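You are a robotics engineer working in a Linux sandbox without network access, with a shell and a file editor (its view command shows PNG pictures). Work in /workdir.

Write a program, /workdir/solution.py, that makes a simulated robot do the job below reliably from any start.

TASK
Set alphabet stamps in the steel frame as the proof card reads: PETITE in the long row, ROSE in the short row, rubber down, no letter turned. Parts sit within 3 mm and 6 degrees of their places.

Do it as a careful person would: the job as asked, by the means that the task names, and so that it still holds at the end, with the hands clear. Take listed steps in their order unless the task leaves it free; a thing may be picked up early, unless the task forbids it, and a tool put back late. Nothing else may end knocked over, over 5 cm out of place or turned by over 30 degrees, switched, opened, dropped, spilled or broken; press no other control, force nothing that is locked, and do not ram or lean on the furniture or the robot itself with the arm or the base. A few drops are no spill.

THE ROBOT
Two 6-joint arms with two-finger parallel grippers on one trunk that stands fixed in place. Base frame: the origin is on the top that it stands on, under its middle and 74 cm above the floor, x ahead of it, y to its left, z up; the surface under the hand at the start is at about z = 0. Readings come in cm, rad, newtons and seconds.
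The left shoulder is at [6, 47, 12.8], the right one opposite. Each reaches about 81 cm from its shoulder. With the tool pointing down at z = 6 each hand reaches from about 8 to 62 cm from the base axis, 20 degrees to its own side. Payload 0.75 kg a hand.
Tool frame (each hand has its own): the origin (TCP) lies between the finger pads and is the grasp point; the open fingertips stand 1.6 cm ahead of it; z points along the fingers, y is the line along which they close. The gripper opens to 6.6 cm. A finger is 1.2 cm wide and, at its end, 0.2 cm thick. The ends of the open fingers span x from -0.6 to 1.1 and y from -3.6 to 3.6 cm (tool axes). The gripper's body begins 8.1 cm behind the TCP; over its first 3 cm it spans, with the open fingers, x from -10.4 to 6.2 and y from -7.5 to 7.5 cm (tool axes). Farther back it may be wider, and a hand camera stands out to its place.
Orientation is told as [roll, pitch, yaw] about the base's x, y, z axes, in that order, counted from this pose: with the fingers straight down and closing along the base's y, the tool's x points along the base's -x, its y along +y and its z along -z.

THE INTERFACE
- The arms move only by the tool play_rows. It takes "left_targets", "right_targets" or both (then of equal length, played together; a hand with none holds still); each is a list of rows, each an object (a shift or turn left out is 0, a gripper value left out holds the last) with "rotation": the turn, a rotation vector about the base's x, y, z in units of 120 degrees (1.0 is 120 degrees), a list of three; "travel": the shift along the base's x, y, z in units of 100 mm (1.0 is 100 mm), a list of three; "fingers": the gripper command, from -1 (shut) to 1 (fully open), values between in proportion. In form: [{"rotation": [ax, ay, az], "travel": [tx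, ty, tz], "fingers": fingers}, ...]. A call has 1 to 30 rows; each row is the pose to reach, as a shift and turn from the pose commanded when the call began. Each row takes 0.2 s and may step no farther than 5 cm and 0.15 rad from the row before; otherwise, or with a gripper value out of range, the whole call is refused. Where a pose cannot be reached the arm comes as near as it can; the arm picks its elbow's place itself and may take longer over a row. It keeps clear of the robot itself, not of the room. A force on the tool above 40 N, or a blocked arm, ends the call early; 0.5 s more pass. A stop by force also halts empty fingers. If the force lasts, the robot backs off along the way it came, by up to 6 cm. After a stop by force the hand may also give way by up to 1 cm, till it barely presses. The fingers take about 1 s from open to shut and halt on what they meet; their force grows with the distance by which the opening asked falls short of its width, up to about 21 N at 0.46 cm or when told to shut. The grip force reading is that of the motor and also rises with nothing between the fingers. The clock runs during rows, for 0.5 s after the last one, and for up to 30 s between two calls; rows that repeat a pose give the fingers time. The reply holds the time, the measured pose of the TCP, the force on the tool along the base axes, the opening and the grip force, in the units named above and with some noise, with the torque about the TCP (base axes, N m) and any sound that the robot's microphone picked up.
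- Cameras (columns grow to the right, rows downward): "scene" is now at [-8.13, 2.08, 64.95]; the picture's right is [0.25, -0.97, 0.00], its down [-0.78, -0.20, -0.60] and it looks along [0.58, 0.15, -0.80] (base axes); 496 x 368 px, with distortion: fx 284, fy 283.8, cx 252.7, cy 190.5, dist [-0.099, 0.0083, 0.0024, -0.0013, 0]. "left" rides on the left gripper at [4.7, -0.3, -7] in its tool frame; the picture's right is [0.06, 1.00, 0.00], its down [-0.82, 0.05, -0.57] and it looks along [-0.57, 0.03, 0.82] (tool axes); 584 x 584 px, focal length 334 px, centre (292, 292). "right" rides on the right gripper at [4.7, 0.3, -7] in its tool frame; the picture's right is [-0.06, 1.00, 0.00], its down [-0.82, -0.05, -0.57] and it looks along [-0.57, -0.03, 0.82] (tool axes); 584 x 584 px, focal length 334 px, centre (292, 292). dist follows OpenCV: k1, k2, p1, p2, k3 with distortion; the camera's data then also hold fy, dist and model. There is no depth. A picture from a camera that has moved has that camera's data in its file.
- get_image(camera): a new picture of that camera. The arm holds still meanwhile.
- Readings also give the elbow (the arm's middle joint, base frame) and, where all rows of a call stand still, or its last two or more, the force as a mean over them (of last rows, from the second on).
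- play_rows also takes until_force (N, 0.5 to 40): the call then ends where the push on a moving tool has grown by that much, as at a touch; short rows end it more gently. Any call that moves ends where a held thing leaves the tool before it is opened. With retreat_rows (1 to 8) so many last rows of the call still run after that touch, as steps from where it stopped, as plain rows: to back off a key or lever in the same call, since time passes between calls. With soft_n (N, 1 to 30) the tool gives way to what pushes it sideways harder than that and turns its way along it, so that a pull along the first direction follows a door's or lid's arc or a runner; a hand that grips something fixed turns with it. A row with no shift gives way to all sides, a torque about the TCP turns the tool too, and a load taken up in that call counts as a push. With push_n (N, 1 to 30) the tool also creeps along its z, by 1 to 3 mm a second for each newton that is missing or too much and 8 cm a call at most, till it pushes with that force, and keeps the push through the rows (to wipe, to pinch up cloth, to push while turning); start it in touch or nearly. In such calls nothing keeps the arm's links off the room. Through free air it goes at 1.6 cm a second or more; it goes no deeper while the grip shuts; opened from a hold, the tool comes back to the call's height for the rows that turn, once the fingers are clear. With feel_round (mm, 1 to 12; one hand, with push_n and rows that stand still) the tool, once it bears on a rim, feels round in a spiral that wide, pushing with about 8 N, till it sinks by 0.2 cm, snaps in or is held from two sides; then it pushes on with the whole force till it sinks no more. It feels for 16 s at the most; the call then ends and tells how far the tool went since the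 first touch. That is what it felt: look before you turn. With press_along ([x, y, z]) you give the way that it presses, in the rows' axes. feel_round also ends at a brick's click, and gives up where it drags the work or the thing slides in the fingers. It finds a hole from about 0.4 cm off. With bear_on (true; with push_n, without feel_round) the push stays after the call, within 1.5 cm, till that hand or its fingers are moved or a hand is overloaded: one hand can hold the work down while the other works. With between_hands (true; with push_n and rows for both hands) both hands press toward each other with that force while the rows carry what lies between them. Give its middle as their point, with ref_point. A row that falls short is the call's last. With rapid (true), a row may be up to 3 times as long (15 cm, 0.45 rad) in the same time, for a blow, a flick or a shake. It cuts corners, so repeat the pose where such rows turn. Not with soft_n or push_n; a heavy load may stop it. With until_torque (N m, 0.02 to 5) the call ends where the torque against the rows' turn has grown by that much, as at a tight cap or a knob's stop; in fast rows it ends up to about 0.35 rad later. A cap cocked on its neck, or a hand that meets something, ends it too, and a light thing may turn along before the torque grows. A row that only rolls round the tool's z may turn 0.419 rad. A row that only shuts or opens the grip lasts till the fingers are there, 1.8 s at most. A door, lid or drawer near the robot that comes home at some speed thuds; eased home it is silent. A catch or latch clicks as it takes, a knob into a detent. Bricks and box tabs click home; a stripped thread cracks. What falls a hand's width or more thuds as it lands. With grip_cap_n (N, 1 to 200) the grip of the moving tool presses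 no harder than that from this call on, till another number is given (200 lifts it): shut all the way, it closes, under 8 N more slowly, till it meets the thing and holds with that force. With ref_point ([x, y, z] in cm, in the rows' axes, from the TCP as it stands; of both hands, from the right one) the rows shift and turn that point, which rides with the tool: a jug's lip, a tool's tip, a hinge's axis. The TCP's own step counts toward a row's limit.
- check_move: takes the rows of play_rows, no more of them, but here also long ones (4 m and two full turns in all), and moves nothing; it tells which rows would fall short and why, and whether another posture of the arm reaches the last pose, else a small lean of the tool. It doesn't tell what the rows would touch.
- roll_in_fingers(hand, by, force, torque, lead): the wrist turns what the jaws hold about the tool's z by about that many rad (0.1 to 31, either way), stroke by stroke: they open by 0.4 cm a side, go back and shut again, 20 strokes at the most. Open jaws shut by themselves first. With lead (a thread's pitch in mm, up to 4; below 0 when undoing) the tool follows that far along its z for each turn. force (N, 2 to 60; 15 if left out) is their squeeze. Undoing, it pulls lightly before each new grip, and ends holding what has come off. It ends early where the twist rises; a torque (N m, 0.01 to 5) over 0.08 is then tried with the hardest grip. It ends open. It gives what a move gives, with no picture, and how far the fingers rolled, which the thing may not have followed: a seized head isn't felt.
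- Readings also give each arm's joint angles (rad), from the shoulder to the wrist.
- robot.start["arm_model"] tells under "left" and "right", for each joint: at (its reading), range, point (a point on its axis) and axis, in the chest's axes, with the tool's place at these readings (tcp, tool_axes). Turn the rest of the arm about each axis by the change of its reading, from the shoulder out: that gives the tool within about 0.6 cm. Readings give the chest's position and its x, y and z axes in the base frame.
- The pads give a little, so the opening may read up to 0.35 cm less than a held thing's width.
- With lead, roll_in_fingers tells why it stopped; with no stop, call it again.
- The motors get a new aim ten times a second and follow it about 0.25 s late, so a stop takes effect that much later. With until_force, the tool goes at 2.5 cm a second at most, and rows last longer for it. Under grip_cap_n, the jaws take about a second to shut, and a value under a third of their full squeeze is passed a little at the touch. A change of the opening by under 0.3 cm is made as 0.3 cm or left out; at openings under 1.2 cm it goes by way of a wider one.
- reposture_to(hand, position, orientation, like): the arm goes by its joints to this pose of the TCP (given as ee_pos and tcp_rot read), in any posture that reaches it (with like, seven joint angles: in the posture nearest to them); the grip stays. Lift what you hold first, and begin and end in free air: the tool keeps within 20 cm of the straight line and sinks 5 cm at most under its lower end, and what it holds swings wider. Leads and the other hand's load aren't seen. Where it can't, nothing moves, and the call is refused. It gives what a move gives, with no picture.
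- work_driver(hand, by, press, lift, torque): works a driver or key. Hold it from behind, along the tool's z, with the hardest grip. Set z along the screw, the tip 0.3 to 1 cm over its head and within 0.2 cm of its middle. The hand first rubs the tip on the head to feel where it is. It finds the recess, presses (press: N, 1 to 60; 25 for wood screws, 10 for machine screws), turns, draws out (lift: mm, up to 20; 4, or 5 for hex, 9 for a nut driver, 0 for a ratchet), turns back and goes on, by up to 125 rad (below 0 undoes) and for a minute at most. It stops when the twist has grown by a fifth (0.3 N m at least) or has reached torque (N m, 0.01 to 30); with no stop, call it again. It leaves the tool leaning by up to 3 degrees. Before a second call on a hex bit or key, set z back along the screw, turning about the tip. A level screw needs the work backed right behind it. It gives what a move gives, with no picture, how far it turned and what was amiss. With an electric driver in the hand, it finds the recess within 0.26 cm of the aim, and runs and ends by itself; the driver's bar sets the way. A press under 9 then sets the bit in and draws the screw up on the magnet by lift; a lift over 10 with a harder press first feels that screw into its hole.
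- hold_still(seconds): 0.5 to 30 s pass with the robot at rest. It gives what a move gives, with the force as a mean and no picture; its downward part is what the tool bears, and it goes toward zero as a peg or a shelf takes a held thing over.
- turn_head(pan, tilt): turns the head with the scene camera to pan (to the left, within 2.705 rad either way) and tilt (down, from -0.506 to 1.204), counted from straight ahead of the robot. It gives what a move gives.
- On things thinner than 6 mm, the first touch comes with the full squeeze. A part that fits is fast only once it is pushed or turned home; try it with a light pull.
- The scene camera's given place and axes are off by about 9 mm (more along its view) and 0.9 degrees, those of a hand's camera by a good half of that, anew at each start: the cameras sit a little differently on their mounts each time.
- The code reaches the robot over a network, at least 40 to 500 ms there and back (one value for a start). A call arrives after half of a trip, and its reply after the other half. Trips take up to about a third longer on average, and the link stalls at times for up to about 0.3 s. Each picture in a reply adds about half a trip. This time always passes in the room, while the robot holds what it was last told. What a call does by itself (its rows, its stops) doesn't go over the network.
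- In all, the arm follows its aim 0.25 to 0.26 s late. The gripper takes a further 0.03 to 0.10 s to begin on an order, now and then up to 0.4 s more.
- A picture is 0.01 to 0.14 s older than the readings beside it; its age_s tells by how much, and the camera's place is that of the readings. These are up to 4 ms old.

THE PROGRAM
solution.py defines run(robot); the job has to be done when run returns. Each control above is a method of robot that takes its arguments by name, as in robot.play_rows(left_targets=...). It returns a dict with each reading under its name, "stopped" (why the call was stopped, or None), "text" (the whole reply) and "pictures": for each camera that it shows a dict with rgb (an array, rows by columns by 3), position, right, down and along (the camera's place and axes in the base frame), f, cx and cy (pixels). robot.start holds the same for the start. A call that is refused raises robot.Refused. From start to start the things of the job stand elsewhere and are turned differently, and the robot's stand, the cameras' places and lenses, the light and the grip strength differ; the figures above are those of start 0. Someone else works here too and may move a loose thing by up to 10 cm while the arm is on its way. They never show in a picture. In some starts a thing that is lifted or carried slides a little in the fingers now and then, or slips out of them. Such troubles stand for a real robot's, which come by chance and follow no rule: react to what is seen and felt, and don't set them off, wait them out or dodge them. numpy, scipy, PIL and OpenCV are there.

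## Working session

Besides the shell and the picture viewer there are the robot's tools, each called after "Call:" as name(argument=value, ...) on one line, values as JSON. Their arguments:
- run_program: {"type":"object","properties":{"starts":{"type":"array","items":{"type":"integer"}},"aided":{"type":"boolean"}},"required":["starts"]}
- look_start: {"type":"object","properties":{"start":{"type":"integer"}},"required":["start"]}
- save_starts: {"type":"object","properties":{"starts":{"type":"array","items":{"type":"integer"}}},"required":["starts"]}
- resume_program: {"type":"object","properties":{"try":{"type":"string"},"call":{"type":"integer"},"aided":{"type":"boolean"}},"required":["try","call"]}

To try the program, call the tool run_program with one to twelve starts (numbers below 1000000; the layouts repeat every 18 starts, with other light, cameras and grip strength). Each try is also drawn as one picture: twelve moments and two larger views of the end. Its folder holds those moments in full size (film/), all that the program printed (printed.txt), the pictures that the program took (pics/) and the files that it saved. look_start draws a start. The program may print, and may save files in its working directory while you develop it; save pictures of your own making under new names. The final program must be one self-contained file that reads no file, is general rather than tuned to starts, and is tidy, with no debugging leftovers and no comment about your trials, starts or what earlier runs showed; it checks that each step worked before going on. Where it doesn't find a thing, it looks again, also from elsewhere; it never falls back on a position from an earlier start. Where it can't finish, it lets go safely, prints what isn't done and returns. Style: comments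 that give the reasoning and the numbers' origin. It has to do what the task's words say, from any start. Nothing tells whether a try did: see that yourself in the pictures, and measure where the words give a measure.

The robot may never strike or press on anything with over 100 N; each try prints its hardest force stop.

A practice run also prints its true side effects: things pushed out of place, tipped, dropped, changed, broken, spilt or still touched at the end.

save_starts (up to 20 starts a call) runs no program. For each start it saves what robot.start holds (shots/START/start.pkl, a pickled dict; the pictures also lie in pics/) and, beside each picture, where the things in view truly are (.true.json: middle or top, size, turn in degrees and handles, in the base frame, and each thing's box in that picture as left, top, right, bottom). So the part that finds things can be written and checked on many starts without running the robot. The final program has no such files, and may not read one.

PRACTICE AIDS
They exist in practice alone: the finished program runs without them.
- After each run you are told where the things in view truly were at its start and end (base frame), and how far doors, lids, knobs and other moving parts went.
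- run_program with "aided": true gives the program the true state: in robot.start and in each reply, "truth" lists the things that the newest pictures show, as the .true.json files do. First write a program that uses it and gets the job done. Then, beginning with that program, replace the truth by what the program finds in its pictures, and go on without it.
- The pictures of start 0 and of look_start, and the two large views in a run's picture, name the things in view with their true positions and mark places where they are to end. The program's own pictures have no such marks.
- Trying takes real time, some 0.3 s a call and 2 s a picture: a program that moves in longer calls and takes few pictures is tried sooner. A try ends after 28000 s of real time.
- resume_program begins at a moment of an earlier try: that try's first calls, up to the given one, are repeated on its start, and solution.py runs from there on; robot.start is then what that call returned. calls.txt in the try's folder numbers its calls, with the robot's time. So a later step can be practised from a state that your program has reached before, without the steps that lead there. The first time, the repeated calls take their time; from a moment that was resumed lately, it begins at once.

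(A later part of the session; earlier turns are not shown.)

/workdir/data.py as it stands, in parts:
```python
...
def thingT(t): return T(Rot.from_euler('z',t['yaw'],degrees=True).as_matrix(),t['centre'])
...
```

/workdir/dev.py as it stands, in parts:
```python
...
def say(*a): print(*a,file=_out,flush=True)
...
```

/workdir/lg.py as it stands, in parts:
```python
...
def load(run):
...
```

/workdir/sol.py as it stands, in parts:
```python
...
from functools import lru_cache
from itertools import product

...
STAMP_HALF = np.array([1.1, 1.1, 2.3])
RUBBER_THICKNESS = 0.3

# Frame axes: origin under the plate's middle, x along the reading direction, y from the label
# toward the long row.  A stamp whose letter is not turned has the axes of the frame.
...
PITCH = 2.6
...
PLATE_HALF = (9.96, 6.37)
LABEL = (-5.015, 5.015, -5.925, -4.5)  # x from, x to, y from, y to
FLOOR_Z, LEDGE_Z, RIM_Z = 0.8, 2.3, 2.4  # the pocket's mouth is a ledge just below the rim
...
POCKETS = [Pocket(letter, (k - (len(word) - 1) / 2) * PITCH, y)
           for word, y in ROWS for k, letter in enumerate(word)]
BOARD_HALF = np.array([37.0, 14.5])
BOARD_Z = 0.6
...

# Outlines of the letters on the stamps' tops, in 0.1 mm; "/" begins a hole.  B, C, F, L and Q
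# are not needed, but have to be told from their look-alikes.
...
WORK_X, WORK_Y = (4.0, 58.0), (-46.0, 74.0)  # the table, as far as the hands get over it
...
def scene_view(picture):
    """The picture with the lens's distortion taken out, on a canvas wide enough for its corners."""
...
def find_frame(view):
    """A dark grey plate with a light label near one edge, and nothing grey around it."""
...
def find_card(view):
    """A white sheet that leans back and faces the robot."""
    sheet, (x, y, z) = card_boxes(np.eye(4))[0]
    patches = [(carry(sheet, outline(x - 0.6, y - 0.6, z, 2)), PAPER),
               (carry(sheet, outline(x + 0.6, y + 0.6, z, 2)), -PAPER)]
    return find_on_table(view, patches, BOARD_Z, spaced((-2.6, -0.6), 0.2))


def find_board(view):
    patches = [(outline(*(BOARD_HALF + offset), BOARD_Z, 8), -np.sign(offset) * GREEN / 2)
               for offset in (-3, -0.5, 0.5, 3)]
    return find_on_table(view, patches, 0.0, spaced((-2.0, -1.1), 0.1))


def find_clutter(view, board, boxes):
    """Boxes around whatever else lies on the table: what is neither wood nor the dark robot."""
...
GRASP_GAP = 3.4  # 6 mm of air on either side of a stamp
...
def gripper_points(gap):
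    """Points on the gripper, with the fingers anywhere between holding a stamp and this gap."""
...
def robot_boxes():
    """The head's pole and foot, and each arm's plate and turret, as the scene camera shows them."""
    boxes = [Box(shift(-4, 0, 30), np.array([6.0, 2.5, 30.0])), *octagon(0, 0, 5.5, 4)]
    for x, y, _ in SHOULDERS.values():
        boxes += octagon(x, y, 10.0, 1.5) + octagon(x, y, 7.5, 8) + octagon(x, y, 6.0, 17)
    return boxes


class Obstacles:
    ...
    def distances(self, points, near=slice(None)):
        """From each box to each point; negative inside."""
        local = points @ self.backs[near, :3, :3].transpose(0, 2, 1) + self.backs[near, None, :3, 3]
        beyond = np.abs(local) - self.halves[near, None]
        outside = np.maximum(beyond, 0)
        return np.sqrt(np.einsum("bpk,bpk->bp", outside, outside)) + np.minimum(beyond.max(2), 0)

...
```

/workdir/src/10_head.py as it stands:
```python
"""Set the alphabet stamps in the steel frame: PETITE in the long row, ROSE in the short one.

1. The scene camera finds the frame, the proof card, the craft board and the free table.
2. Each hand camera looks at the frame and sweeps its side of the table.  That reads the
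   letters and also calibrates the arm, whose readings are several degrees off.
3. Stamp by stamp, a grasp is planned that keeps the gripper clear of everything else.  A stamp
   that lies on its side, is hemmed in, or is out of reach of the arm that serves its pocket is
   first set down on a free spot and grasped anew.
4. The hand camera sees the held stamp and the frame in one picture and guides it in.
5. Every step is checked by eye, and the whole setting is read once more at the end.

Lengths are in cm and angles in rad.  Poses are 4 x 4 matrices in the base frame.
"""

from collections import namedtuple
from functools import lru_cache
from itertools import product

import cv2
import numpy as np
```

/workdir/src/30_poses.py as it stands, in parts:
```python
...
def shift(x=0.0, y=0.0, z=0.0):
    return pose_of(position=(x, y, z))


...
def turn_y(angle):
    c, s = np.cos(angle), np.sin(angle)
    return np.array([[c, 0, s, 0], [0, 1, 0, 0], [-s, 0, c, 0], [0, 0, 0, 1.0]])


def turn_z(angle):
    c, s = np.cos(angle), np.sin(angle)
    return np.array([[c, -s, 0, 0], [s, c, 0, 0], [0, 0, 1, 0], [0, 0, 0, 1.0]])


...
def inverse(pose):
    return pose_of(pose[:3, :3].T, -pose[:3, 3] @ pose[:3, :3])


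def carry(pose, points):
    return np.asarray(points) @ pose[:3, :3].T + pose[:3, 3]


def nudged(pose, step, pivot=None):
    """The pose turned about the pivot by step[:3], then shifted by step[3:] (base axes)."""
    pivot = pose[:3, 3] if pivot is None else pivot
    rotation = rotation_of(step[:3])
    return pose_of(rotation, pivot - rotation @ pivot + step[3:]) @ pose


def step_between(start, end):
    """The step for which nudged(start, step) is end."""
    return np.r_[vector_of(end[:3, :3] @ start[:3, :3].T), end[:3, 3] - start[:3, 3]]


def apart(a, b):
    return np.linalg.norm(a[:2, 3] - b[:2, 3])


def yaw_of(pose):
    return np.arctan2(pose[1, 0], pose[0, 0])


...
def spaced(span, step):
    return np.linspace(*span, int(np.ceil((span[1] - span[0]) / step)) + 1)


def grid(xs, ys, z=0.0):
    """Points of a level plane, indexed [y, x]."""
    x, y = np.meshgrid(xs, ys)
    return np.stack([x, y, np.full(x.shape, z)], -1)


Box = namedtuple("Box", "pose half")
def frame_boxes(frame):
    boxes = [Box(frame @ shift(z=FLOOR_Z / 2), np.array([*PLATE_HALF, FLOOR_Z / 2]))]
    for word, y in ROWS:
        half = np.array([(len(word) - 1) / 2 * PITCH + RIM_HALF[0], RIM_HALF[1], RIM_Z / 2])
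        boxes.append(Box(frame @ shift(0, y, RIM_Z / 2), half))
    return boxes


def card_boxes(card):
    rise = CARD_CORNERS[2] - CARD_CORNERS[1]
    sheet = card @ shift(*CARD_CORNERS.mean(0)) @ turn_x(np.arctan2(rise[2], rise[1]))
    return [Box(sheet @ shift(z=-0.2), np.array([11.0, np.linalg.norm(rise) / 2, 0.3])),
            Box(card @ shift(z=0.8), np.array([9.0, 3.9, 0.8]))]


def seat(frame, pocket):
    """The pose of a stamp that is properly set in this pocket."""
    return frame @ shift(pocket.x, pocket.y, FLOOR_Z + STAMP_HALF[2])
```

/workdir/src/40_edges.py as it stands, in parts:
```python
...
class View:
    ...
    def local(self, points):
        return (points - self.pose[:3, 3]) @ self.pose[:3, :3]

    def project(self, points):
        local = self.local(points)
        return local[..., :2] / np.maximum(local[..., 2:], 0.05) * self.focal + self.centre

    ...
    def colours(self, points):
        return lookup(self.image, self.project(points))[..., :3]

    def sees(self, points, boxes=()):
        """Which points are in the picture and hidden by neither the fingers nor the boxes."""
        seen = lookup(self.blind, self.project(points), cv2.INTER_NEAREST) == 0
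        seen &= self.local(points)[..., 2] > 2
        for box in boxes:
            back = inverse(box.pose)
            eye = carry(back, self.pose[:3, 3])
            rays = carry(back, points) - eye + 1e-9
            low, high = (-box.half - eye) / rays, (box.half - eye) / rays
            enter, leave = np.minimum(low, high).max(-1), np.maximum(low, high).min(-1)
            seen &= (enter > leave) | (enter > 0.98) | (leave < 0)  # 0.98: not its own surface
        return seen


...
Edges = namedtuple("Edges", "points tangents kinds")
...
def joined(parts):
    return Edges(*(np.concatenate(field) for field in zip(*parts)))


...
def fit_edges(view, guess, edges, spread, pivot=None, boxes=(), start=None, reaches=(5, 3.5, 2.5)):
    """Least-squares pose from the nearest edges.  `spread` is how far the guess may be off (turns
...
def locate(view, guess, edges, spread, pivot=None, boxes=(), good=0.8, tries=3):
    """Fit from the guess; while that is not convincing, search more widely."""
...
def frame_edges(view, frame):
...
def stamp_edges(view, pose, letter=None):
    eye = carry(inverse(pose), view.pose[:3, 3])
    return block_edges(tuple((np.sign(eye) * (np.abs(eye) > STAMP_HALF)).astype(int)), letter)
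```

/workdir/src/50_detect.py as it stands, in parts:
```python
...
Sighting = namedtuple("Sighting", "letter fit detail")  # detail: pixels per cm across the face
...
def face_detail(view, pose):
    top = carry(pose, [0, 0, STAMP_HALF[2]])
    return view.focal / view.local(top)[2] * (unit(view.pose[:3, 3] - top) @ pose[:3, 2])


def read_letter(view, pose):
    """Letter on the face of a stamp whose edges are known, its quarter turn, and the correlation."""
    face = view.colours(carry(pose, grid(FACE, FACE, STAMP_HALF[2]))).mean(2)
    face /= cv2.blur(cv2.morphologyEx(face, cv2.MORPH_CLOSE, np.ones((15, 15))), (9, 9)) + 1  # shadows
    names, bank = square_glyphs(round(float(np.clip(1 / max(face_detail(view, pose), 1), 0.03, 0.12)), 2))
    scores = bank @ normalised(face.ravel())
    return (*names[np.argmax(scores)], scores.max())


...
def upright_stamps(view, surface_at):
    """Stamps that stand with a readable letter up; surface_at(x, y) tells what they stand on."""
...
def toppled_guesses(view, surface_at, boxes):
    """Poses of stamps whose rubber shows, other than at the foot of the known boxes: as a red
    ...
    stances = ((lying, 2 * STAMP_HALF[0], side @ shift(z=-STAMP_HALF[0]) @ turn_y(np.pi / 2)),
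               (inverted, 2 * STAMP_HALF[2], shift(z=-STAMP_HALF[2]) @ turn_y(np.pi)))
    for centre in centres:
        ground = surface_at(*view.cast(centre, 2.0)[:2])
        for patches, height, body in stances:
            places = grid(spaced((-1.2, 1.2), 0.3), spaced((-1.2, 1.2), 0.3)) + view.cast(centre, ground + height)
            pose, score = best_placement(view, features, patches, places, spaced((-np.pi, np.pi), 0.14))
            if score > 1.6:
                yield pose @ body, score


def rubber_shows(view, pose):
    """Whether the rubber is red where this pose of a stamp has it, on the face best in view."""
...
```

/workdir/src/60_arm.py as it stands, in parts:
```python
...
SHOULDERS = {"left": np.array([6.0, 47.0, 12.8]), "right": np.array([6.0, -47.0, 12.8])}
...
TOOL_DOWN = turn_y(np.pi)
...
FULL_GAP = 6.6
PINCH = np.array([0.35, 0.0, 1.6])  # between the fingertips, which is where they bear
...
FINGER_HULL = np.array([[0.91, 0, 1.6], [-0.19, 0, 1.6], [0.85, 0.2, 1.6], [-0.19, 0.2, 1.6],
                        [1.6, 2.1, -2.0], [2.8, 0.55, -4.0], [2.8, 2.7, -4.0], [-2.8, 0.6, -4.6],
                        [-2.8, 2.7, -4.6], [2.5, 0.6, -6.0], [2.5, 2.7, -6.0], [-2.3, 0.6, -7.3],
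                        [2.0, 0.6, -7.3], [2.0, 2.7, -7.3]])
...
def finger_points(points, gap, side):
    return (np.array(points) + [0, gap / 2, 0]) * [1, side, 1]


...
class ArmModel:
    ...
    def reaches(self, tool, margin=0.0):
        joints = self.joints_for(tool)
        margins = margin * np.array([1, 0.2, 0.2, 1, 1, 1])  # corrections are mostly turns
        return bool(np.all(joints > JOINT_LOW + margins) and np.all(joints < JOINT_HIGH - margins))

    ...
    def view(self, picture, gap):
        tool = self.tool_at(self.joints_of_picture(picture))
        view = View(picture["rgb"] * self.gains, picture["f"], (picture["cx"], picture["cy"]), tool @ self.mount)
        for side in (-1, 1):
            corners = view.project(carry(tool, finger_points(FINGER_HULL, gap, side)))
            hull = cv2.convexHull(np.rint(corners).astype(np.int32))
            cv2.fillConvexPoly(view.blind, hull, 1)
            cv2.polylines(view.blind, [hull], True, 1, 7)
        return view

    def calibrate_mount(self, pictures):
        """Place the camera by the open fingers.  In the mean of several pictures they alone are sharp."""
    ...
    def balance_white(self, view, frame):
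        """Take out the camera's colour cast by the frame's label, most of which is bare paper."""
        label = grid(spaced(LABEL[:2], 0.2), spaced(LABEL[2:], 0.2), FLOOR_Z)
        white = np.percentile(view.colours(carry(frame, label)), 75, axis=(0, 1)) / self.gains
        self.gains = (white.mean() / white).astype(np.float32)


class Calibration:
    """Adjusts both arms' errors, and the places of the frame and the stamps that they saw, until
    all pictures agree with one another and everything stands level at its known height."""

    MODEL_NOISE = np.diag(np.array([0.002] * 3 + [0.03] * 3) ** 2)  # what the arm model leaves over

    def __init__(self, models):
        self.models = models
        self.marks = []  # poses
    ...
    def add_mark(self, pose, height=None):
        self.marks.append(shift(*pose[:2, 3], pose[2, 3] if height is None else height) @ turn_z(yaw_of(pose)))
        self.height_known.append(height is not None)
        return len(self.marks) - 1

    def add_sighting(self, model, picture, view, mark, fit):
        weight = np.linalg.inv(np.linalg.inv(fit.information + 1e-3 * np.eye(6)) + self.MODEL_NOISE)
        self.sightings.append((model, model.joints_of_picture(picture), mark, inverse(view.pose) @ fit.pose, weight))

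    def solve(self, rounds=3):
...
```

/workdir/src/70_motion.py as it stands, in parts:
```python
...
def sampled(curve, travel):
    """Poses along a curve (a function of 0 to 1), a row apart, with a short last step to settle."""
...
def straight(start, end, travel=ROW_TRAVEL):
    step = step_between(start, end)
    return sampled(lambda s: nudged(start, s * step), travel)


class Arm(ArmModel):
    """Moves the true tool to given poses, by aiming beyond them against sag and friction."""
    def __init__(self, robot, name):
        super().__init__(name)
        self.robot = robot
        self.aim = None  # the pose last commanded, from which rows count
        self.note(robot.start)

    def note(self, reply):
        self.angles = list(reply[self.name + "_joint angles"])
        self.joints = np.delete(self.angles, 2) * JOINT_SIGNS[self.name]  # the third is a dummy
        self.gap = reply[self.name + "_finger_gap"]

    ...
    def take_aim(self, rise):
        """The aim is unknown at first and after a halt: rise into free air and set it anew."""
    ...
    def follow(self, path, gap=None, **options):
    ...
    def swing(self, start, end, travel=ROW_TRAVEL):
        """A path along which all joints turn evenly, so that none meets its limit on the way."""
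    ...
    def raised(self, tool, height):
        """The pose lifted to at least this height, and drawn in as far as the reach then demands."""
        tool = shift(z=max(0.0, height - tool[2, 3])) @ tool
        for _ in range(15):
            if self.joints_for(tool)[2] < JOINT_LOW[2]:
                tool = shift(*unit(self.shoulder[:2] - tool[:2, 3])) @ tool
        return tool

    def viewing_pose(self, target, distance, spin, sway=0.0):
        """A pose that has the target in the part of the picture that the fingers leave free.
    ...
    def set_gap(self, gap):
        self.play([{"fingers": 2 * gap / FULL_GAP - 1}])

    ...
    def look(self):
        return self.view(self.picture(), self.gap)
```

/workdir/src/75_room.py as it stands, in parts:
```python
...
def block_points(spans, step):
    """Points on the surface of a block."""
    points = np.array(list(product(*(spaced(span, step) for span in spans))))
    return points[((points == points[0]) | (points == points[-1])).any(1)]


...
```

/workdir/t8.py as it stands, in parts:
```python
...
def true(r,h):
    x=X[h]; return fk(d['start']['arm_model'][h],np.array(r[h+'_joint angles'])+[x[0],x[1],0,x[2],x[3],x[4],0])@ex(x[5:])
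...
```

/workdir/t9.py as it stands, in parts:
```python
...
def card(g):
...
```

```bash
cd /workdir && python3 - <<'EOF'
s=open('src/10_head.py').read()
s=s.replace('from itertools import product','from heapq import heappop, heappush\nfrom itertools import product')
open('src/10_head.py','w').write(s)

s=open('src/20_things.py').read()
s=s.replace('RUBBER_THICKNESS = 0.3\n','RUBBER_THICKNESS = 0.3\nSTAMP_CORNERS = np.array(list(product((-1, 1), repeat=3))) * STAMP_HALF\n')
s=s.replace('# Outlines of the letters','REVERSIBLE = ("I", "O")  # half a turn shifts their outlines by only 0.2 to 0.4 mm\n\n# Outlines of the letters')
open('src/20_things.py','w').write(s)

s=open('src/30_poses.py').read()
s=s.replace('def yaw_of(','''def angle_between(a, b):
    return np.linalg.norm(step_between(a, b)[:3])


def yaw_of(''')
open('src/30_poses.py','w').write(s)

s=open('src/40_edges.py').read()
s=s.replace('''    def sees(self''','''    def hide(self, corners):
        """Leave out what lies behind the convex body with these corners."""
        hull = cv2.convexHull(np.rint(self.project(corners)).astype(np.int32))
        cv2.fillConvexPoly(self.blind, hull, 1)
        cv2.polylines(self.blind, [hull], True, 1, 7)

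    def sees(self''')
open('src/40_edges.py','w').write(s)

s=open('src/60_arm.py').read()
a=s.index('            corners = view.project(carry(tool, finger'); b=s.index('        return view\n')
s=s[:a]+'            view.hide(carry(tool, finger_points(FINGER_HULL, gap, side)))\n'+s[b:]
open('src/60_arm.py','w').write(s)

s=open('src/50_detect.py').read()
s=s.replace('> 15]','> 10]').replace('yield pose @ body, score','yield pose @ body')
s=s.rstrip()+'''


def toppled_stamps(view, surface_at, boxes):
    """Stamps that lie on a side or stand on their heads.  The letter is None unless it is in view."""
    sightings = []
    for pose in toppled_guesses(view, surface_at, boxes):
        fit = fit_edges(view, pose, stamp_edges(view, pose), [0.03, 0.03, 0.1, 0.4, 0.4, 0.03], reaches=(4, 3, 2))
        if (fit.share > 0.7 and view.sees(carry(fit.pose, STAMP_CORNERS)).sum() >= 6 and rubber_shows(view, fit.pose)
                and all(apart(fit.pose, s.fit.pose) > 2 for s in sightings)):
            letter, turn, score = read_letter(view, fit.pose)
            legible = face_detail(view, fit.pose) > 7 and score > 0.8
            sightings.append(Sighting(letter if legible else None, fit._replace(pose=fit.pose @ turn_z(turn)),
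                                      view.focal / np.linalg.norm(view.local(fit.pose[:3, 3]))))
    return sightings


'''
open('src/50_detect.py','w').write(s)
EOF
cat > src/80_bench.py <<'EOF'
# ---------------------------------------------------------------------------------------------
# What is known about the table
# ---------------------------------------------------------------------------------------------

class Stamp:
    def __init__(self, letter, pose, detail):
        self.letter, self.pose, self.detail = letter, pose, detail

    @property
    def upright(self):
        return self.pose[2, 2] > 0.9

    def refit(self, view, spread, boxes=(), guess=None):
        guess = self.pose if guess is None else guess
        # A letter that may be the other way round would pull the fit aside.
        letter = None if self.letter in REVERSIBLE else self.letter
        return locate(view, guess, stamp_edges(view, guess, letter), spread, boxes=boxes)


class Bench:
    def __init__(self):
        self.frame = self.card = self.board = None
        self.clutter = []
        self.stamps = []  # not the one in the hand

    def surface_at(self, x, y):
        for pose, half, height in ((self.frame, PLATE_HALF, BOARD_Z + FLOOR_Z), (self.board, BOARD_HALF, BOARD_Z)):
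            # A stamp beside an edge has its middle 1.1 cm from it, so the line is drawn halfway.
            if np.all(np.abs(carry(inverse(pose), [x, y, 0])[:2]) < np.add(half, 0.5)):
                return height
        return 0.0

    def level_ground(self, x, y, reach):
        """The height of the surface if it is the same this far around, else None."""
        heights = {self.surface_at(x + dx, y + dy) for dx, dy in product((-reach, reach), repeat=2)}
        return heights.pop() if len(heights) == 1 else None

    def occupant(self, pocket):
        return next((stamp for stamp in self.stamps if apart(stamp.pose, seat(self.frame, pocket)) < 1.3), None)

    def is_set(self, pocket):
        """The task allows 3 mm and 6 degrees; a stamp caught on the rim stands 13 mm too high."""
        stamp, place = self.occupant(pocket), seat(self.frame, pocket)
        turns = (0, np.pi) if pocket.letter in REVERSIBLE else (0,)
        return (stamp is not None and stamp.letter == pocket.letter
                and np.linalg.norm(stamp.pose[:3, 3] - place[:3, 3]) < 0.3
                and any(angle_between(stamp.pose, place @ turn_z(turn)) < 0.1 for turn in turns))

    def boxes(self, without=()):
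        return (frame_boxes(self.frame) + card_boxes(self.card)
                + [Box(stamp.pose, STAMP_HALF) for stamp in self.stamps if stamp not in without])

    def obstacles(self, without=()):
        board = Box(self.board, np.array([*BOARD_HALF, BOARD_Z]))
        return Obstacles(self.boxes(without) + self.clutter + robot_boxes() + [board])

    def record(self, sighting):
        letter, pose, detail = sighting.letter, sighting.fit.pose, sighting.detail
        stamp = min(self.stamps, key=lambda known: apart(known.pose, pose), default=None)
        if stamp is None or apart(stamp.pose, pose) > 1.8:
            self.stamps.append(Stamp(letter, pose, detail))
            return self.stamps[-1]
        if letter is None:  # then the sighting says nothing about the turn round the long axis
            pose = min((pose @ turn_z(k * np.pi / 2) for k in range(4)), key=lambda p: angle_between(p, stamp.pose))
            letter = stamp.letter if angle_between(pose, stamp.pose) < 0.5 else None
        if detail > min(0.8 * stamp.detail, 14) or stamp.letter is None:  # a far view yields to a near one
            stamp.letter, stamp.pose, stamp.detail = letter, pose, detail
        return stamp

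    def update(self, view):
        """Take in the stamps that a view shows, and forget those that it shows to be gone.
        Returns the stamps seen."""
        seen = [self.record(sighting) for sighting in upright_stamps(view, self.surface_at)]
        for stamp in [stamp for stamp in self.stamps if stamp not in seen]:
            corners, others = carry(stamp.pose, STAMP_CORNERS), self.boxes([stamp])
            top = corners[np.argsort(corners[:, 2])[4:]]
            if np.linalg.norm(view.local(stamp.pose[:3, 3])) < 32 and view.sees(top, others).all():
                if stamp.refit(view, [0.02] * 3 + [0.15] * 3, others).share > 0.55:
                    seen.append(stamp)
                else:
                    self.stamps.remove(stamp)
        standing = [Box(stamp.pose, STAMP_HALF) for stamp in self.stamps if stamp.upright]
        return seen + [self.record(sighting) for sighting in toppled_stamps(view, self.surface_at, standing)]


EOF
cat > src/85_plan.py <<'EOF'
# ---------------------------------------------------------------------------------------------
# Planning a stamp's way to its pocket
# ---------------------------------------------------------------------------------------------

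Hold = namedtuple("Hold", "arm grip cost")  # grip: the stamp's pose in the tool frame
Rest = namedtuple("Rest", "pose cost")
Move = namedtuple("Move", "hold pose final cost")
LIFT = 7.0  # carries a stamp's foot over those in the frame
REGRASP_COST = 2.0  # the unit of all costs: half a regrasp is about as bad as a 40 degree lean


@lru_cache(None)
def grips():
    """Ways to hold a stamp by two sides: from its lettered end (pitch 0) round to its rubber,
    in the middle or, at a price, nearer the end.  2.2 cm deep the tips stay 8 mm over the rim."""
    found = []
    for side, pitch in product(range(4), (0, 15, 28, 40, 50, 70, 90, 110, 128, 140, 180)):
        depths = [(2.2, 0.0)] + [(1.3, 0.5)] * (pitch < 30) + [(3.3, 0.5)] * (100 < pitch)
        for (depth, cost), sign in product(depths, (1, -1) if 0 < pitch < 180 else (1,)):
            tool = (turn_z(side * np.pi / 2) @ shift(z=STAMP_HALF[2] - depth) @ turn_y(sign * np.radians(pitch))
                    @ TOOL_DOWN @ shift(*-PINCH))
            found.append((inverse(tool), cost))
    return found


def free_spots(bench, stamp, pocket):
    """Open, level spots for setting a stamp down: near its way, and by preference between the arms."""
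    spots = grid(spaced((12, 46), 2), spaced((-30, 50), 2)).reshape(-1, 3)
    room = Obstacles(bench.boxes([stamp]) + bench.clutter + robot_boxes()).distances(spots).min(0)
    reach = np.array([np.linalg.norm(spots[:, :2] - shoulder[:2], axis=1) for shoulder in SHOULDERS.values()])
    way = sum(np.linalg.norm(spots[:, :2] - pose[:2, 3], axis=1) for pose in (stamp.pose, seat(bench.frame, pocket)))
    costs = 0.004 * way + 0.08 * np.maximum(8 - room, 0) + 0.1 * (reach.max(0) > 55)
    found = []
    for k in np.argsort(costs):
        if (len(found) < 12 and room[k] > 3.5 and 24 < reach[:, k].min() < 54
                and all(np.linalg.norm(spots[k, :2] - other.pose[:2, 3]) > 5 for other in found)):
            ground = bench.level_ground(*spots[k, :2], 3.0)
            if ground is not None:
                found.append(Rest(shift(*spots[k, :2], ground), costs[k]))
    return found


def resting_poses(spots):
    for spot, cost in spots:
        for yaw in np.arange(16) * np.pi / 8:
            yield Rest(spot @ turn_z(yaw) @ shift(z=STAMP_HALF[2]), cost)
            for side in range(4):
                yield Rest(spot @ turn_z(yaw) @ shift(z=STAMP_HALF[0]) @ turn_y(np.pi / 2) @ turn_z(side * np.pi / 2), cost)


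class Planner:
    """A* search over a chain rest - hold - rest - ... - hold - pocket.  Whether a hold works at a
    rest is only worked out when the search gets there."""

    def __init__(self, arms, bench, stamp, pocket):
        self.holds = [Hold(arm, grip, cost) for arm in arms for grip, cost in grips()]
        place = seat(bench.frame, pocket)
        self.seats = [Rest(place, 0.0)] + [Rest(place @ turn_z(np.pi), 1.5)] * (stamp.letter in REVERSIBLE)
        self.rests = self.seats + list(resting_poses(free_spots(bench, stamp, pocket)))
        self.obstacles = bench.obstacles([stamp])
        # Fingers that close across a row pass outside the stamps that stand in it.
        self.beside_row = bench.obstacles([stamp] + [bench.occupant(p) for p in POCKETS
                                                     if p.y == pocket.y and bench.is_set(p)])
        self.frame = bench.frame
        self.known = {}

    def strain(self, hold, pose, seated=False):
        """Cost of the lack of room and reach; infinite if the hold does not work there."""
        arm, tool = hold.arm, pose @ inverse(hold.grip)
        key = (arm.name, seated, (tool.round(2) + 0.0).tobytes())
        if key not in self.known:
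            self.known[key] = np.inf
            lifted = shift(z=LIFT) @ tool
            if arm.reaches(tool, 0.1) and arm.reaches(lifted):
                obstacles = self.beside_row if seated else self.obstacles
                room = obstacles.room(tool, gripper_points(GRASP_GAP))
                if room > 0 and obstacles.room(shift(z=LIFT / 2) @ tool, gripper_points(GRASP_GAP)) > 0:
                    self.known[key] = 1.5 * max(0, 1 - room) ** 3 + 0.3 * (not arm.reaches(lifted, 0.3))
            if seated:  # the camera guides best from the row's free side, over the frame
                toward = pose[:3, 0] * np.sign(pose[:3, 0] @ tool[:3, 0])
                blocked = self.obstacles.distances(pose[None, :3, 3] + PITCH * toward).min() < 0
                self.known[key] += 0.3 * blocked + 0.01 * (7 + toward @ (pose - self.frame)[:3, 3])
        return self.known[key]

    def search(self, holds, rests, start):
        """Nodes are numbered holds first, then rests, of which the seats come first."""
        count, seats = len(holds), len(self.seats)
        upward = np.array([rest.pose[2, :3] for rest in rests]).T
        lean = np.arccos(np.clip(-np.array([hold.grip[2, :3] for hold in holds]) @ upward, -1, 1))
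        closing = np.array([hold.grip[1, :3] for hold in holds])
        costs = np.where((lean < 0.95) & (np.abs(closing @ upward) < 0.3), 2 * lean ** 2, np.inf)
        costs[:, :seats] *= 2
        costs[:, :seats][(np.abs(closing[:, 1:2]) < 0.9) | (lean[:, :seats] > 0.6)] = np.inf
        entry = [hold.cost + REGRASP_COST for hold in holds] + [rest.cost for rest in rests]
        finish = [min([costs[k, s] + self.strain(hold, rests[s].pose, True) + rests[s].cost
                       for s in range(seats) if costs[k, s] < np.inf] + [REGRASP_COST]) for k, hold in enumerate(holds)]
        ahead = finish + [0.0] * seats + [min(finish) + REGRASP_COST * (1 if z > 0.9 else 2) for z in upward[2, seats:]]
        heap, done = [(0.0, 0.0, True, (start,))], set()
        while heap:
            _, cost, checked, path = heappop(heap)
            node = path[-1]
            if node in done:
                continue
            if not checked:
                hold, rest = min(path[-2:]), max(path[-2:]) - count
                cost += self.strain(holds[hold], rests[rest].pose, rest < seats)
                if cost < np.inf:
                    heappush(heap, (cost + ahead[node], cost, True, path))
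            elif count <= node < count + seats:
                hold, rest = path[start >= count:][:2]
                return Move(holds[hold], rests[rest - count].pose, rest == node, cost)
            else:
                done.add(node)
                links, first = (costs[node], count) if node < count else (costs[:, node - count], 0)
                for other in np.flatnonzero(links < np.inf).tolist():
                    if other + first not in done:
                        total = cost + links[other] + entry[other + first]
                        heappush(heap, (total + ahead[other + first], total, False, path + (other + first,)))
        return None

    def from_table(self, pose):
        """The first move for a stamp that stands or lies at this pose, or None."""
        while True:
            move = self.search(self.holds, self.rests + [Rest(pose, 0.0)], len(self.holds) + len(self.rests))
            if move is None or move.hold.arm.allows(pose @ inverse(move.hold.grip), GRASP_GAP):
                return move
            self.holds = [hold for hold in self.holds if hold is not move.hold]

    def from_hand(self, hold):
        return self.search(self.holds + [hold], self.rests, len(self.holds))


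EOF
python3 build.py; cat > t18.py <<'EOF'
# planner on true layouts
import pickle,json,glob,time,sys,data
from sol import *
np.set_printoptions(precision=1,suppress=True,linewidth=200)
class FA(ArmModel):
    def allows(s,t,g): return True
def bench(i):
    T={}
    for f in glob.glob(f'shots/{i}/pics/*.true.json'):
        t=json.load(open(f)); t=t if isinstance(t,list) else t['things']
        for x in t: T[(x['name'],round(x['centre'][0]),round(x['centre'][1]))]=x
    b=Bench(); T=list(T.values()); g=lambda n:[data.thingT(t) for t in T if n in t['name']]
    b.frame=g('frame')[0]; b.frame[2,3]=.6; y=7 if i==13 else b.frame[1,3]
    b.card=(g('card')+[shift(45.1,y)@turn_z(-np.pi/2)])[0]; b.card[2,3]=.6
    b.board=(g('board')+[shift(35,y)@turn_z(-np.pi/2)])[0]; b.board[2,3]=0
    for t in T:
        if 'letter' in t['name']:
            P=data.thingT(t)
            if t['tilt']:
                a={0:-1.74,6:1.55,12:-2.9}.get(i,np.pi); P=shift(*t['centre'])@turn_z(a)@turn_y(np.pi/2)
            b.stamps.append(Stamp(t['name'].split()[1].upper(),P,10))
    for l,x,y,a in(('L',-15,-9,97),('B',-21,-9,171),('F',-21,-3,174),('C',15,-3,260),('Q',21,-9,179)):
        if not any(s.letter==l for s in b.stamps): b.stamps.append(Stamp(l,b.board@shift(x,y,2.9)@turn_z(np.radians(a)),10))
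    return b
def desc(m):
    t=inverse(m.hold.grip); return '%s%d%s'%(m.hold.arm.name[0].upper(),round(np.degrees(np.arccos(-t[2,2]))),'s' if m.hold.cost else '')
if __name__=='__main__':
  arms=[FA(n) for n in SHOULDERS]
  for i in range(18):
    b=bench(i); out=[]; t0=time.time(); n=0
    for p in POCKETS:
        c=[s for s in b.stamps if s.letter==p.letter and not any(b.occupant(q) is s for q in POCKETS)]
        ms=[(Planner(arms,b,s,p).from_table(s.pose),s) for s in c]; ms=[m for m in ms if m[0]]
        if not ms: out.append(p.letter+':NONE'); continue
        m,s=min(ms,key=lambda m:m[0].cost); o=p.letter+':'
        while True:
            n+=1; r=b.obstacles([s]).room(s.pose@inverse(m.hold.grip),gripper_points(GRASP_GAP))
            o+=desc(m)+('[%.1f]'%r if r<.5 else ''); s.pose=m.pose
            if m.final: break
            o+='(%d,%d)'%tuple(s.pose[:2,3]); m=Planner(arms,b,s,p).from_table(s.pose)
        out.append(o)
    print(i,n,*out,'%.1fs'%(time.time()-t0))
EOF
export OMP_NUM_THREADS=1 OPENBLAS_NUM_THREADS=1; time python3 t18.py
```

```text
0 12 P:L0 E:L28 T:L0 I:L15s[0.3] T:L0 E:R0(14,-6)L0 R:L0 O:L0 S:L15[0.4] E:R50(16,0)L0 2.2s
1 11 P:L0 E:R0 T:L0 I:R15(14,-6)R0 T:L15 E:R0 R:L0 O:R0 S:L0[0.4] E:R0 0.9s
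2 13 P:L15 E:R0(16,2)L0 T:L0 I:R15(16,2)L0 T:L0 E:R28 R:L0 O:L0 S:L0 E:R0(16,2)L0 1.3s
3 13 P:L0 E:R0(16,-2)L0 T:L0 I:R28 T:L0 E:R15 R:L0 O:R50(16,-6)L0 S:L0 E:L50(14,6)L0 2.4s
4 11 P:L0 E:L0 T:L0 I:L15s[0.1] T:L0 E:L28 R:L0 O:L15 S:L15 E:L15(16,6)L0 1.2s
5 12 P:L0s[0.2] E:R0(16,-2)L0 T:L0 I:R28s T:L0 E:R15 R:L0 O:R50(16,-6)L0 S:L0 E:R15 1.3s
6 12 P:L0 E:L0 T:L0 I:L0[0.4] T:L50(40,50)L0 E:L15 R:L0 O:L15 S:L0 E:R0(14,6)L0 1.9s
7 14 P:L0s E:R0(16,2)L0 T:L0 I:L15 T:L90(14,6)L50(14,6)L0 E:R28 R:L0 O:L0 S:L0 E:R15(16,2)L0 3.9s
8 10 P:L0 E:R28 T:L0 I:R15 T:L0 E:R0 R:L0 O:R15 S:L0 E:R0 0.7s
9 10 P:L0[0.5] E:L0 T:L0 I:R15 T:L0 E:R0 R:L0 O:R15 S:L0 E:R0 0.7s
10 11 P:L0 E:R28s T:L0s[0.5] I:R15 T:L0 E:R0 R:L0 O:L15 S:L0 E:R50(14,-6)L0 3.1s
11 11 P:L0s E:R0(16,2)L0 T:L0 I:L15 T:NONE E:R28 R:L0 O:L50(16,-6)L0 S:L0 E:R28 1.2s
12 14 P:L0 E:R0(16,2)L0 T:L0[0.4] I:L15 T:L0 E:R28 R:L90(14,6)L50(14,6)L0 O:L0[0.4] S:L0 E:R0(16,2)L0 2.9s
13 11 P:L0[0.3] E:R28 T:L0 I:R15(12,-6)L0 T:L0 E:L28s R:L0 O:R0 S:L0 E:R0 1.0s
14 11 P:L0 E:L0 T:L0 I:L15 T:L0 E:R28 R:L0 O:L40[0.4](16,-6)L0 S:L15 E:R28 1.3s
15 11 P:L0 E:L0 T:L0 I:L15 T:L0 E:R15 R:L0 O:R50(16,-6)L0 S:L0 E:R15 1.3s
16 12 P:L0 E:L0 T:L0 I:R0(14,-2)L0 T:L50(14,6)L0 E:R0 R:L15 O:R15 S:L0 E:R0 1.8s
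17 10 P:L0 E:L0[0.5] T:L0 I:L28s T:L0 E:L0s[0.2] R:L0 O:L28 S:L0 E:R28 0.8s
real	0m30.426s
user	0m29.882s
sys	0m0.500s
```

```bash
cd /workdir && cat > src/90_survey.py <<'EOF'
# ---------------------------------------------------------------------------------------------
# Getting about and looking round
# ---------------------------------------------------------------------------------------------

class Trouble(Exception):
    """A step did not work."""


class Surveyor:
    """Moves the arms through free air, and keeps the picture of the table up to date."""

    def __init__(self, robot):
        self.robot = robot
        self.arms = [Arm(robot, name) for name in SHOULDERS]
        self.bench = Bench()
        self.scene_error = np.eye(4)
        self.out = list(self.arms)  # the arms that are not parked

    def nearest_arms(self, point):
        return sorted(self.arms, key=lambda arm: np.linalg.norm(arm.shoulder[:2] - point[:2]))

    def route(self, arm, goal, gap=None):
        """Up, across and down, no higher than it takes to clear everything by 1 cm."""
        start, points = arm.tool, moving_points(arm)
        obstacles = self.bench.obstacles() if self.bench.stamps else None
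        for height in (12, 16, 20, 24) if obstacles else (24,):
            up, over = arm.raised(start, height), arm.raised(goal, height)
            if obstacles and all(obstacles.room(tool, points) > 1 for tool in arm.swing(up, over, 2.0)[:-2]):
                break
        arm.follow(straight(start, up) + arm.swing(up, over) + straight(over, goal), gap)

    def park(self, arm):
        """Straight ahead of its own shoulder, an arm is out of the other's way and the head's sight."""
        self.route(arm, shift(33, arm.shoulder[1], 24) @ TOOL_DOWN)
        self.out.remove(arm)

    def travel(self, arm, goal, gap=None):
        for other in [other for other in self.out if other is not arm]:
            self.park(other)
        self.out = [arm]
        self.route(arm, goal, gap)

    def vantage(self, arm, tool):
        """Drawn back along the fingers, the camera sees what they point at and all around it."""
        obstacles = self.bench.obstacles()
        for height in (14, 18, 22, 26):
            pose = arm.raised(tool @ shift(z=(height - tool[2, 3]) / tool[2, 2]), height)
            if obstacles.room(pose, moving_points(arm)) > 1:
                break
        return pose

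    def scene(self):
        for arm in list(self.out):
            self.park(arm)
        view = scene_view(self.robot.get_image(camera="scene")["pictures"]["scene"])
        view.pose = view.pose @ self.scene_error
        return view

    def overview(self):
        """Find the large things.  True matches score at least 0.8, 0.55 and 0.45."""
        bench = self.bench
        for pan, tilt in ((0.15, 1.0), (0.45, 0.9), (-0.2, 0.9)):
            self.robot.turn_head(pan=pan, tilt=tilt)
            view = self.scene()
            poses, scores = zip(find_frame(view), find_card(view), find_board(view))
            if np.all(np.array(scores) > (0.6, 0.35, 0.3)):
                bench.frame, bench.card, bench.board = poses
                bench.clutter = find_clutter(view, bench.board, bench.boxes() + robot_boxes())
                return
        raise Trouble("the frame, the card and the board are not all in sight")

    def align_scene(self):
        """Correct the scene camera's pose by the things that the hand cameras have placed."""
        view = self.scene()
        models = [(self.bench.frame, frame_edges(view, self.bench.frame))]
        models += [(stamp.pose, stamp_edges(view, stamp.pose)) for stamp in self.bench.stamps]
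        edges = joined([Edges(carry(pose, points), tangents @ pose[:3, :3].T, kinds)
                        for pose, (points, tangents, kinds) in models])
        guess = shift(*(find_frame(view)[0] - self.bench.frame)[:3, 3])
        fit = locate(view, guess, edges, [0.015] * 3 + [0.3, 0.3, 0.8], self.bench.frame[:3, 3], good=1.0)
        self.scene_error = self.scene_error @ inverse(view.pose) @ inverse(fit.pose) @ view.pose

    def table_places(self):
        """Where stamps may be: on the board, beside it, and between it and the robot."""
        bench = self.bench
        places = grid(spaced((8, WORK_X[1]), 3), spaced(WORK_Y, 3), STAMP_HALF[2]).reshape(-1, 3)
        along, across, _ = carry(inverse(bench.board), places).T
        fixed = robot_boxes() + bench.clutter + [Box(bench.card @ shift(y=4), np.array([11, 8, 13]))]
        free = Obstacles(fixed).distances(places).min(0) > 2
        return places[free & (np.abs(along) < BOARD_HALF[0] + 8) & (across < BOARD_HALF[1] + 3)]

    def sweep(self, places, spin):
        """Yields an arm and its picture until each of these places has been in plain view."""
        while len(places):
            near = np.linalg.norm(places[:, None] - places, axis=2) < 11
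            target = places[near[np.argmax(near[0] * near.sum(1))]].mean(0)
            arm = self.nearest_arms(target)[0]
            self.travel(arm, arm.viewing_pose(target, 29, spin), FULL_GAP)
            picture = arm.picture()
            yield arm, picture
            done = in_plain_view(arm.view(picture, arm.gap), places) | (np.linalg.norm(places - target, axis=1) < 8)
            places = places[1:][~done[1:]]

    def look_round(self, places, spin):
        for arm, picture in self.sweep(places, spin):
            self.bench.update(arm.view(picture, arm.gap))

    def study_frame(self, arm, calibration):
        """Pictures of the frame from four postures give an arm its first calibration."""
        middle = carry(self.bench.frame, [0, 0, RIM_Z])
        pictures, used = [], []
        for distance, spin, sway in ((29, 1.6, 0.3), (27, 0.5, 0.0), (22, -0.5, 0.0), (29, -1.6, -0.3)):
            self.travel(arm, arm.viewing_pose(middle, distance, spin, sway), FULL_GAP)
            pictures.append(arm.picture())
        if not arm.calibrate_mount(pictures):
            return []
        for picture in pictures:
            view, guess = arm.view(picture, FULL_GAP), calibration.marks[0]
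            tool = view.pose @ inverse(arm.mount)
            fit = locate(view, guess, frame_edges(view, guess), [0.05] * 3 + [1.0] * 3, tool[:3, 3], tries=8)
            if fit.share > 0.7:
                calibration.add_sighting(arm, picture, view, 0, fit)
                calibration.solve()
                arm.balance_white(view, fit.pose)
                used.append((arm, picture))
        return used

    def calibrate(self):
        """Calibrate both arms on the frame and the upright stamps, and map the table."""
        bench, calibration, taken = self.bench, Calibration(self.arms), []
        calibration.add_mark(bench.frame, BOARD_Z)
        for arm in self.nearest_arms(bench.frame[:3, 3]):
            used = self.study_frame(arm, calibration)
            if len(used) < 2:
                self.overview()
                calibration.marks[0] = bench.frame
                used = self.study_frame(arm, calibration)
            if len(used) < 2:
                raise Trouble(f"the {arm.name} camera does not find the frame")
            taken += used
        bench.board = shift(*(calibration.marks[0] - bench.frame)[:2, 3]) @ bench.board
        places = self.table_places()
        for arm, picture in taken:
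            places = places[~in_plain_view(arm.view(picture, FULL_GAP), places, card_boxes(bench.card))]
        taken += self.sweep(places[::-1] if self.out[0].name == "left" else places, 0.0)
        for arm, picture in taken:
            view = arm.view(picture, FULL_GAP)
            for _, fit, _ in upright_stamps(view, bench.surface_at):
                marks = [k for k, mark in enumerate(calibration.marks) if k and apart(mark, fit.pose) < 2]
                if not marks:
                    ground = bench.level_ground(*fit.pose[:2, 3], 2.5)
                    marks = [calibration.add_mark(fit.pose, None if ground is None else ground + STAMP_HALF[2])]
                if angle_between(calibration.marks[marks[0]], fit.pose) < 0.3:
                    calibration.add_sighting(arm, picture, view, marks[0], fit)
            calibration.solve()
        bench.frame = calibration.marks[0]
        for arm, picture in taken:
            bench.update(arm.view(picture, FULL_GAP))
        self.align_scene()
        self.overview()
        bench.frame = calibration.marks[0]


EOF
rm src/90_job.py
cat >> src/75_room.py <<'EOF'
def moving_points(arm):
    """Points on the gripper and on what it holds."""
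    if arm.grip is None:
        return gripper_points(FULL_GAP)
    stamp = block_points(np.c_[-STAMP_HALF, STAMP_HALF], 1.2)
    return np.r_[gripper_points(GRASP_GAP), carry(arm.grip, stamp)]


EOF
python3 - <<'EOF'
s=open('/workdir/src/50_detect.py').read()
s=s.replace('def read_letter(','''def in_plain_view(view, places, boxes=()):
    """Whether a stamp at each place would show whole, near enough and steeply enough to be found."""
    rays = view.pose[:3, 3] - places
    distances = np.linalg.norm(rays, axis=1)
    whole = view.sees(places[:, None] + STAMP_CORNERS * [1.5, 1.5, 1], boxes).all(1)
    return whole & (distances < 36) & (rays[:, 2] > 0.72 * distances)


def read_letter(''')
open('/workdir/src/50_detect.py','w').write(s)
s=open('/workdir/src/70_motion.py').read()
s=s.replace('''        self.note(robot.start)
''','''        self.grip = None  # the pose in the tool frame of the stamp that it holds
        self.note(robot.start)
''')
s=s.replace('''    step = step_between(start, end)
    return sampled(lambda s: nudged(start, s * step), travel)''','''    step = step_between(start, end)
    return sampled(lambda s: nudged(start, s * step), travel) if np.abs(step).max() > 1e-6 else []''')
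open('/workdir/src/70_motion.py','w').write(s)
s=open('/workdir/src/60_arm.py').read()
a=s.index('        label = grid(spaced(LABEL'); b=s.index('class Calibration')
s=s[:a]+'''        label = carry(frame, grid(spaced(LABEL[:2], 0.2), spaced(LABEL[2:], 0.2), FLOOR_Z))
        seen = view.sees(label)
        if seen.mean() > 0.5:
            white = np.percentile(view.colours(label)[seen], 75, axis=0) / self.gains
            self.gains = (white.mean() / white).astype(np.float32)


'''+s[b:]
open('/workdir/src/60_arm.py','w').write(s)
EOF
cat > src/95_job.py <<'EOF'
# ---------------------------------------------------------------------------------------------
# Handling the stamps
# ---------------------------------------------------------------------------------------------

class Typesetter(Surveyor):
    def pick(self, stamp, hold):
        arm, bench, grasp = hold.arm, self.bench, inverse(hold.grip)
        planned = stamp.pose
        self.travel(arm, self.vantage(arm, planned @ grasp), FULL_GAP)
        if stamp not in bench.update(arm.look()) or apart(stamp.pose, planned) > 0.8:
            raise Trouble("the stamp is no longer where it was")
        if stamp.letter in REVERSIBLE and angle_between(stamp.pose, planned) > 2:
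            stamp.pose = stamp.pose @ turn_z(np.pi)
        points = gripper_points(GRASP_GAP)
        if angle_between(stamp.pose, planned) > 0.15 or bench.obstacles([stamp]).room(stamp.pose @ grasp, points) < -0.1:
            raise Trouble("the planned grasp no longer fits")
        hover = carry(stamp.pose, STAMP_CORNERS)[:, 2].max() - carry(stamp.pose @ grasp, points)[:, 2].min() + 0.7
        self.route(arm, shift(z=hover) @ stamp.pose @ grasp, GRASP_GAP)
        for attempt in range(4):
            fit = stamp.refit(arm.look(), [0.02, 0.02, 0.04, 0.25, 0.25, 0.3], bench.boxes([stamp]))
            if fit.share < 0.5:
                raise Trouble("the stamp is not under the fingers")
            stamp.pose = fit.pose
            miss = step_between(hold.grip, inverse(arm.tool) @ stamp.pose)
            say('  pick', round(fit.share, 2), np.degrees(miss[:3]), miss[3:] * 10, 'z', stamp.pose[2, 3].round(2))
            if np.all(np.abs(miss) < (0.03, 0.05, 0.03, 0.15, 0.07, 0.2)):
                break
            arm.move(stamp.pose @ grasp, 1.5)
        arm.set_gap(0.0)
        if not 1.8 < arm.gap < 2.5:
            raise Trouble("the fingers did not get the stamp")
        arm.grip = inverse(arm.tool) @ stamp.pose
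        bench.stamps.remove(stamp)
        arm.move(shift(z=LIFT) @ arm.tool, 2.5)
        self.watch(arm, stamp)
        miss = step_between(hold.grip, arm.grip)
        say('  held', arm.gap, np.degrees(miss[:3]), miss[3:] * 10)

    def watch(self, arm, stamp):
        """A picture that tells anew how the stamp sits in the fingers.  Returns the view past it."""
        view = arm.look()
        tool = arm.tool
        fit = stamp.refit(view, [0.08] * 3 + [0.25] * 3, guess=tool @ arm.grip)
        if arm.gap < 1.5 or fit.share < 0.5:
            raise Trouble("the stamp has left the fingers %s %s" % (arm.gap, fit.share))
        self.held_share = fit.share
        stamp.pose, arm.grip = fit.pose, inverse(tool) @ fit.pose
        view.hide(carry(stamp.pose, STAMP_CORNERS))
        return view

    def release(self, arm, stamp):
        arm.set_gap(GRASP_GAP)
        stamp.pose, arm.grip = arm.tool @ arm.grip, None
        self.bench.stamps.append(stamp)
        arm.move(shift(z=3.5) @ arm.tool, 2.0)
        view = arm.look()
        fit = stamp.refit(view, [0.05] * 3 + [0.3] * 3, self.bench.boxes([stamp]))
        miss = step_between(stamp.pose, fit.pose)
        say('  released', round(fit.share, 2), np.degrees(miss[:3]), miss[3:] * 10, 'z', fit.pose[2, 3].round(2))
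        stamp.pose = fit.pose

    def set_down(self, arm, stamp, place):
        self.travel(arm, self.vantage(arm, place @ inverse(arm.grip)))
        self.bench.update(self.watch(arm, stamp))
        self.route(arm, shift(z=0.8) @ place @ inverse(arm.grip))
        self.watch(arm, stamp)
        arm.move(shift(z=-0.1) @ place @ inverse(arm.grip), 0.4)
        self.release(arm, stamp)

    def insert(self, arm, stamp, place):
        bench = self.bench
        in_frame = inverse(bench.frame) @ place
        self.travel(arm, self.vantage(arm, place @ inverse(arm.grip)))
        view = self.watch(arm, stamp)
        fit = locate(view, bench.frame, frame_edges(view, bench.frame), [0.01] * 3 + [0.25] * 3, place[:3, 3], bench.boxes())
        say('  frame', round(fit.share, 2), fit.count, step_between(bench.frame, fit.pose) * [57, 57, 57, 10, 10, 10])
        if fit.share < 0.6:
            raise Trouble("the frame is not where it was")
        frame = fit.pose
        self.route(arm, frame @ in_frame @ shift(z=3.2) @ inverse(arm.grip))
        height, tries = 3.2, 0
        while True:
            view = self.watch(arm, stamp)
            fit = fit_edges(view, frame, frame_edges(view, frame), [0.003] * 3 + [0.04] * 3, place[:3, 3], bench.boxes())
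            drift = step_between(frame @ in_frame, fit.pose @ in_frame)
            frame = fit.pose
            foot = shift(z=STAMP_HALF[2]) @ inverse(frame @ in_frame) @ stamp.pose @ shift(z=-STAMP_HALF[2])
            miss = step_between(np.eye(4), foot)
            say('  ', self.robot.n, 'h %.1f' % height, 'sh %.2f %.2f n %d' % (self.held_share, fit.share, fit.count), 'drift', drift[3:] * 10, 'rot', np.degrees(miss[:3]), 'pos', miss[3:] * 10, 'F', np.array(self.robot.last[arm.name + '_force']))
            if height <= 0:
                break
            if height == 3.2:
                height = 1.9
            elif height == 1.9:
                tries += 1
                if np.abs(miss[3:5]).max() < 0.04 or tries > 3:
                    height = 0.8
            elif miss[5] > 1.05:
                say('   STUCK')
                self.stuck = getattr(self, 'stuck', 0) + 1
                height, tries = 1.9, 0
                if self.stuck % 4 == 0:
                    break
            else:
                height = 0.0
            arm.move(frame @ in_frame @ shift(z=height) @ inverse(arm.grip), 0.6)
        self.stuck = 0
        self.release(arm, stamp)

    def fill(self, pocket):
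        bench = self.bench
        settled = [bench.occupant(p) for p in POCKETS if bench.is_set(p)]
        options = []
        for stamp in bench.stamps:
            if stamp.letter == pocket.letter and stamp not in settled:
                planner = Planner(self.arms, bench, stamp, pocket)
                move = planner.from_table(stamp.pose)
                if move:
                    options.append((move, stamp, planner))
        if not options:
            return False
        move, stamp, planner = min(options, key=lambda option: option[0].cost)
        arm = move.hold.arm
        say(self.robot.n, pocket, arm.name, stamp.pose[:3, 3], 'pitch', np.degrees(np.arccos(-move.hold.grip[2, 2])).round(), 'cam up' if (move.pose @ inverse(move.hold.grip))[2, 0] > 0 else 'cam down', move.final, move.pose[:3, 3])
        self.pick(stamp, move.hold)
        (self.insert if move.final else self.set_down)(arm, stamp, move.pose)
        return True


def run(robot):
    job = Typesetter(robot)
    for arm in job.arms:
        arm.take_aim(3)
    job.overview()
    job.calibrate()
    say([(s.letter, s.pose[:3, 3].round(1).tolist()) for s in job.bench.stamps], job.bench.frame[:2, 3], job.bench.card[:2, 3], job.bench.board[:2, 3])
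    for pocket in POCKETS:
        for _ in range(3):
            if job.bench.occupant(pocket) or not job.fill(pocket):
                break
        say('SET' if job.bench.is_set(pocket) else 'NOT SET', pocket)
    job.scene()
EOF
python3 build.py dev.py
```

```text
(no output)
```

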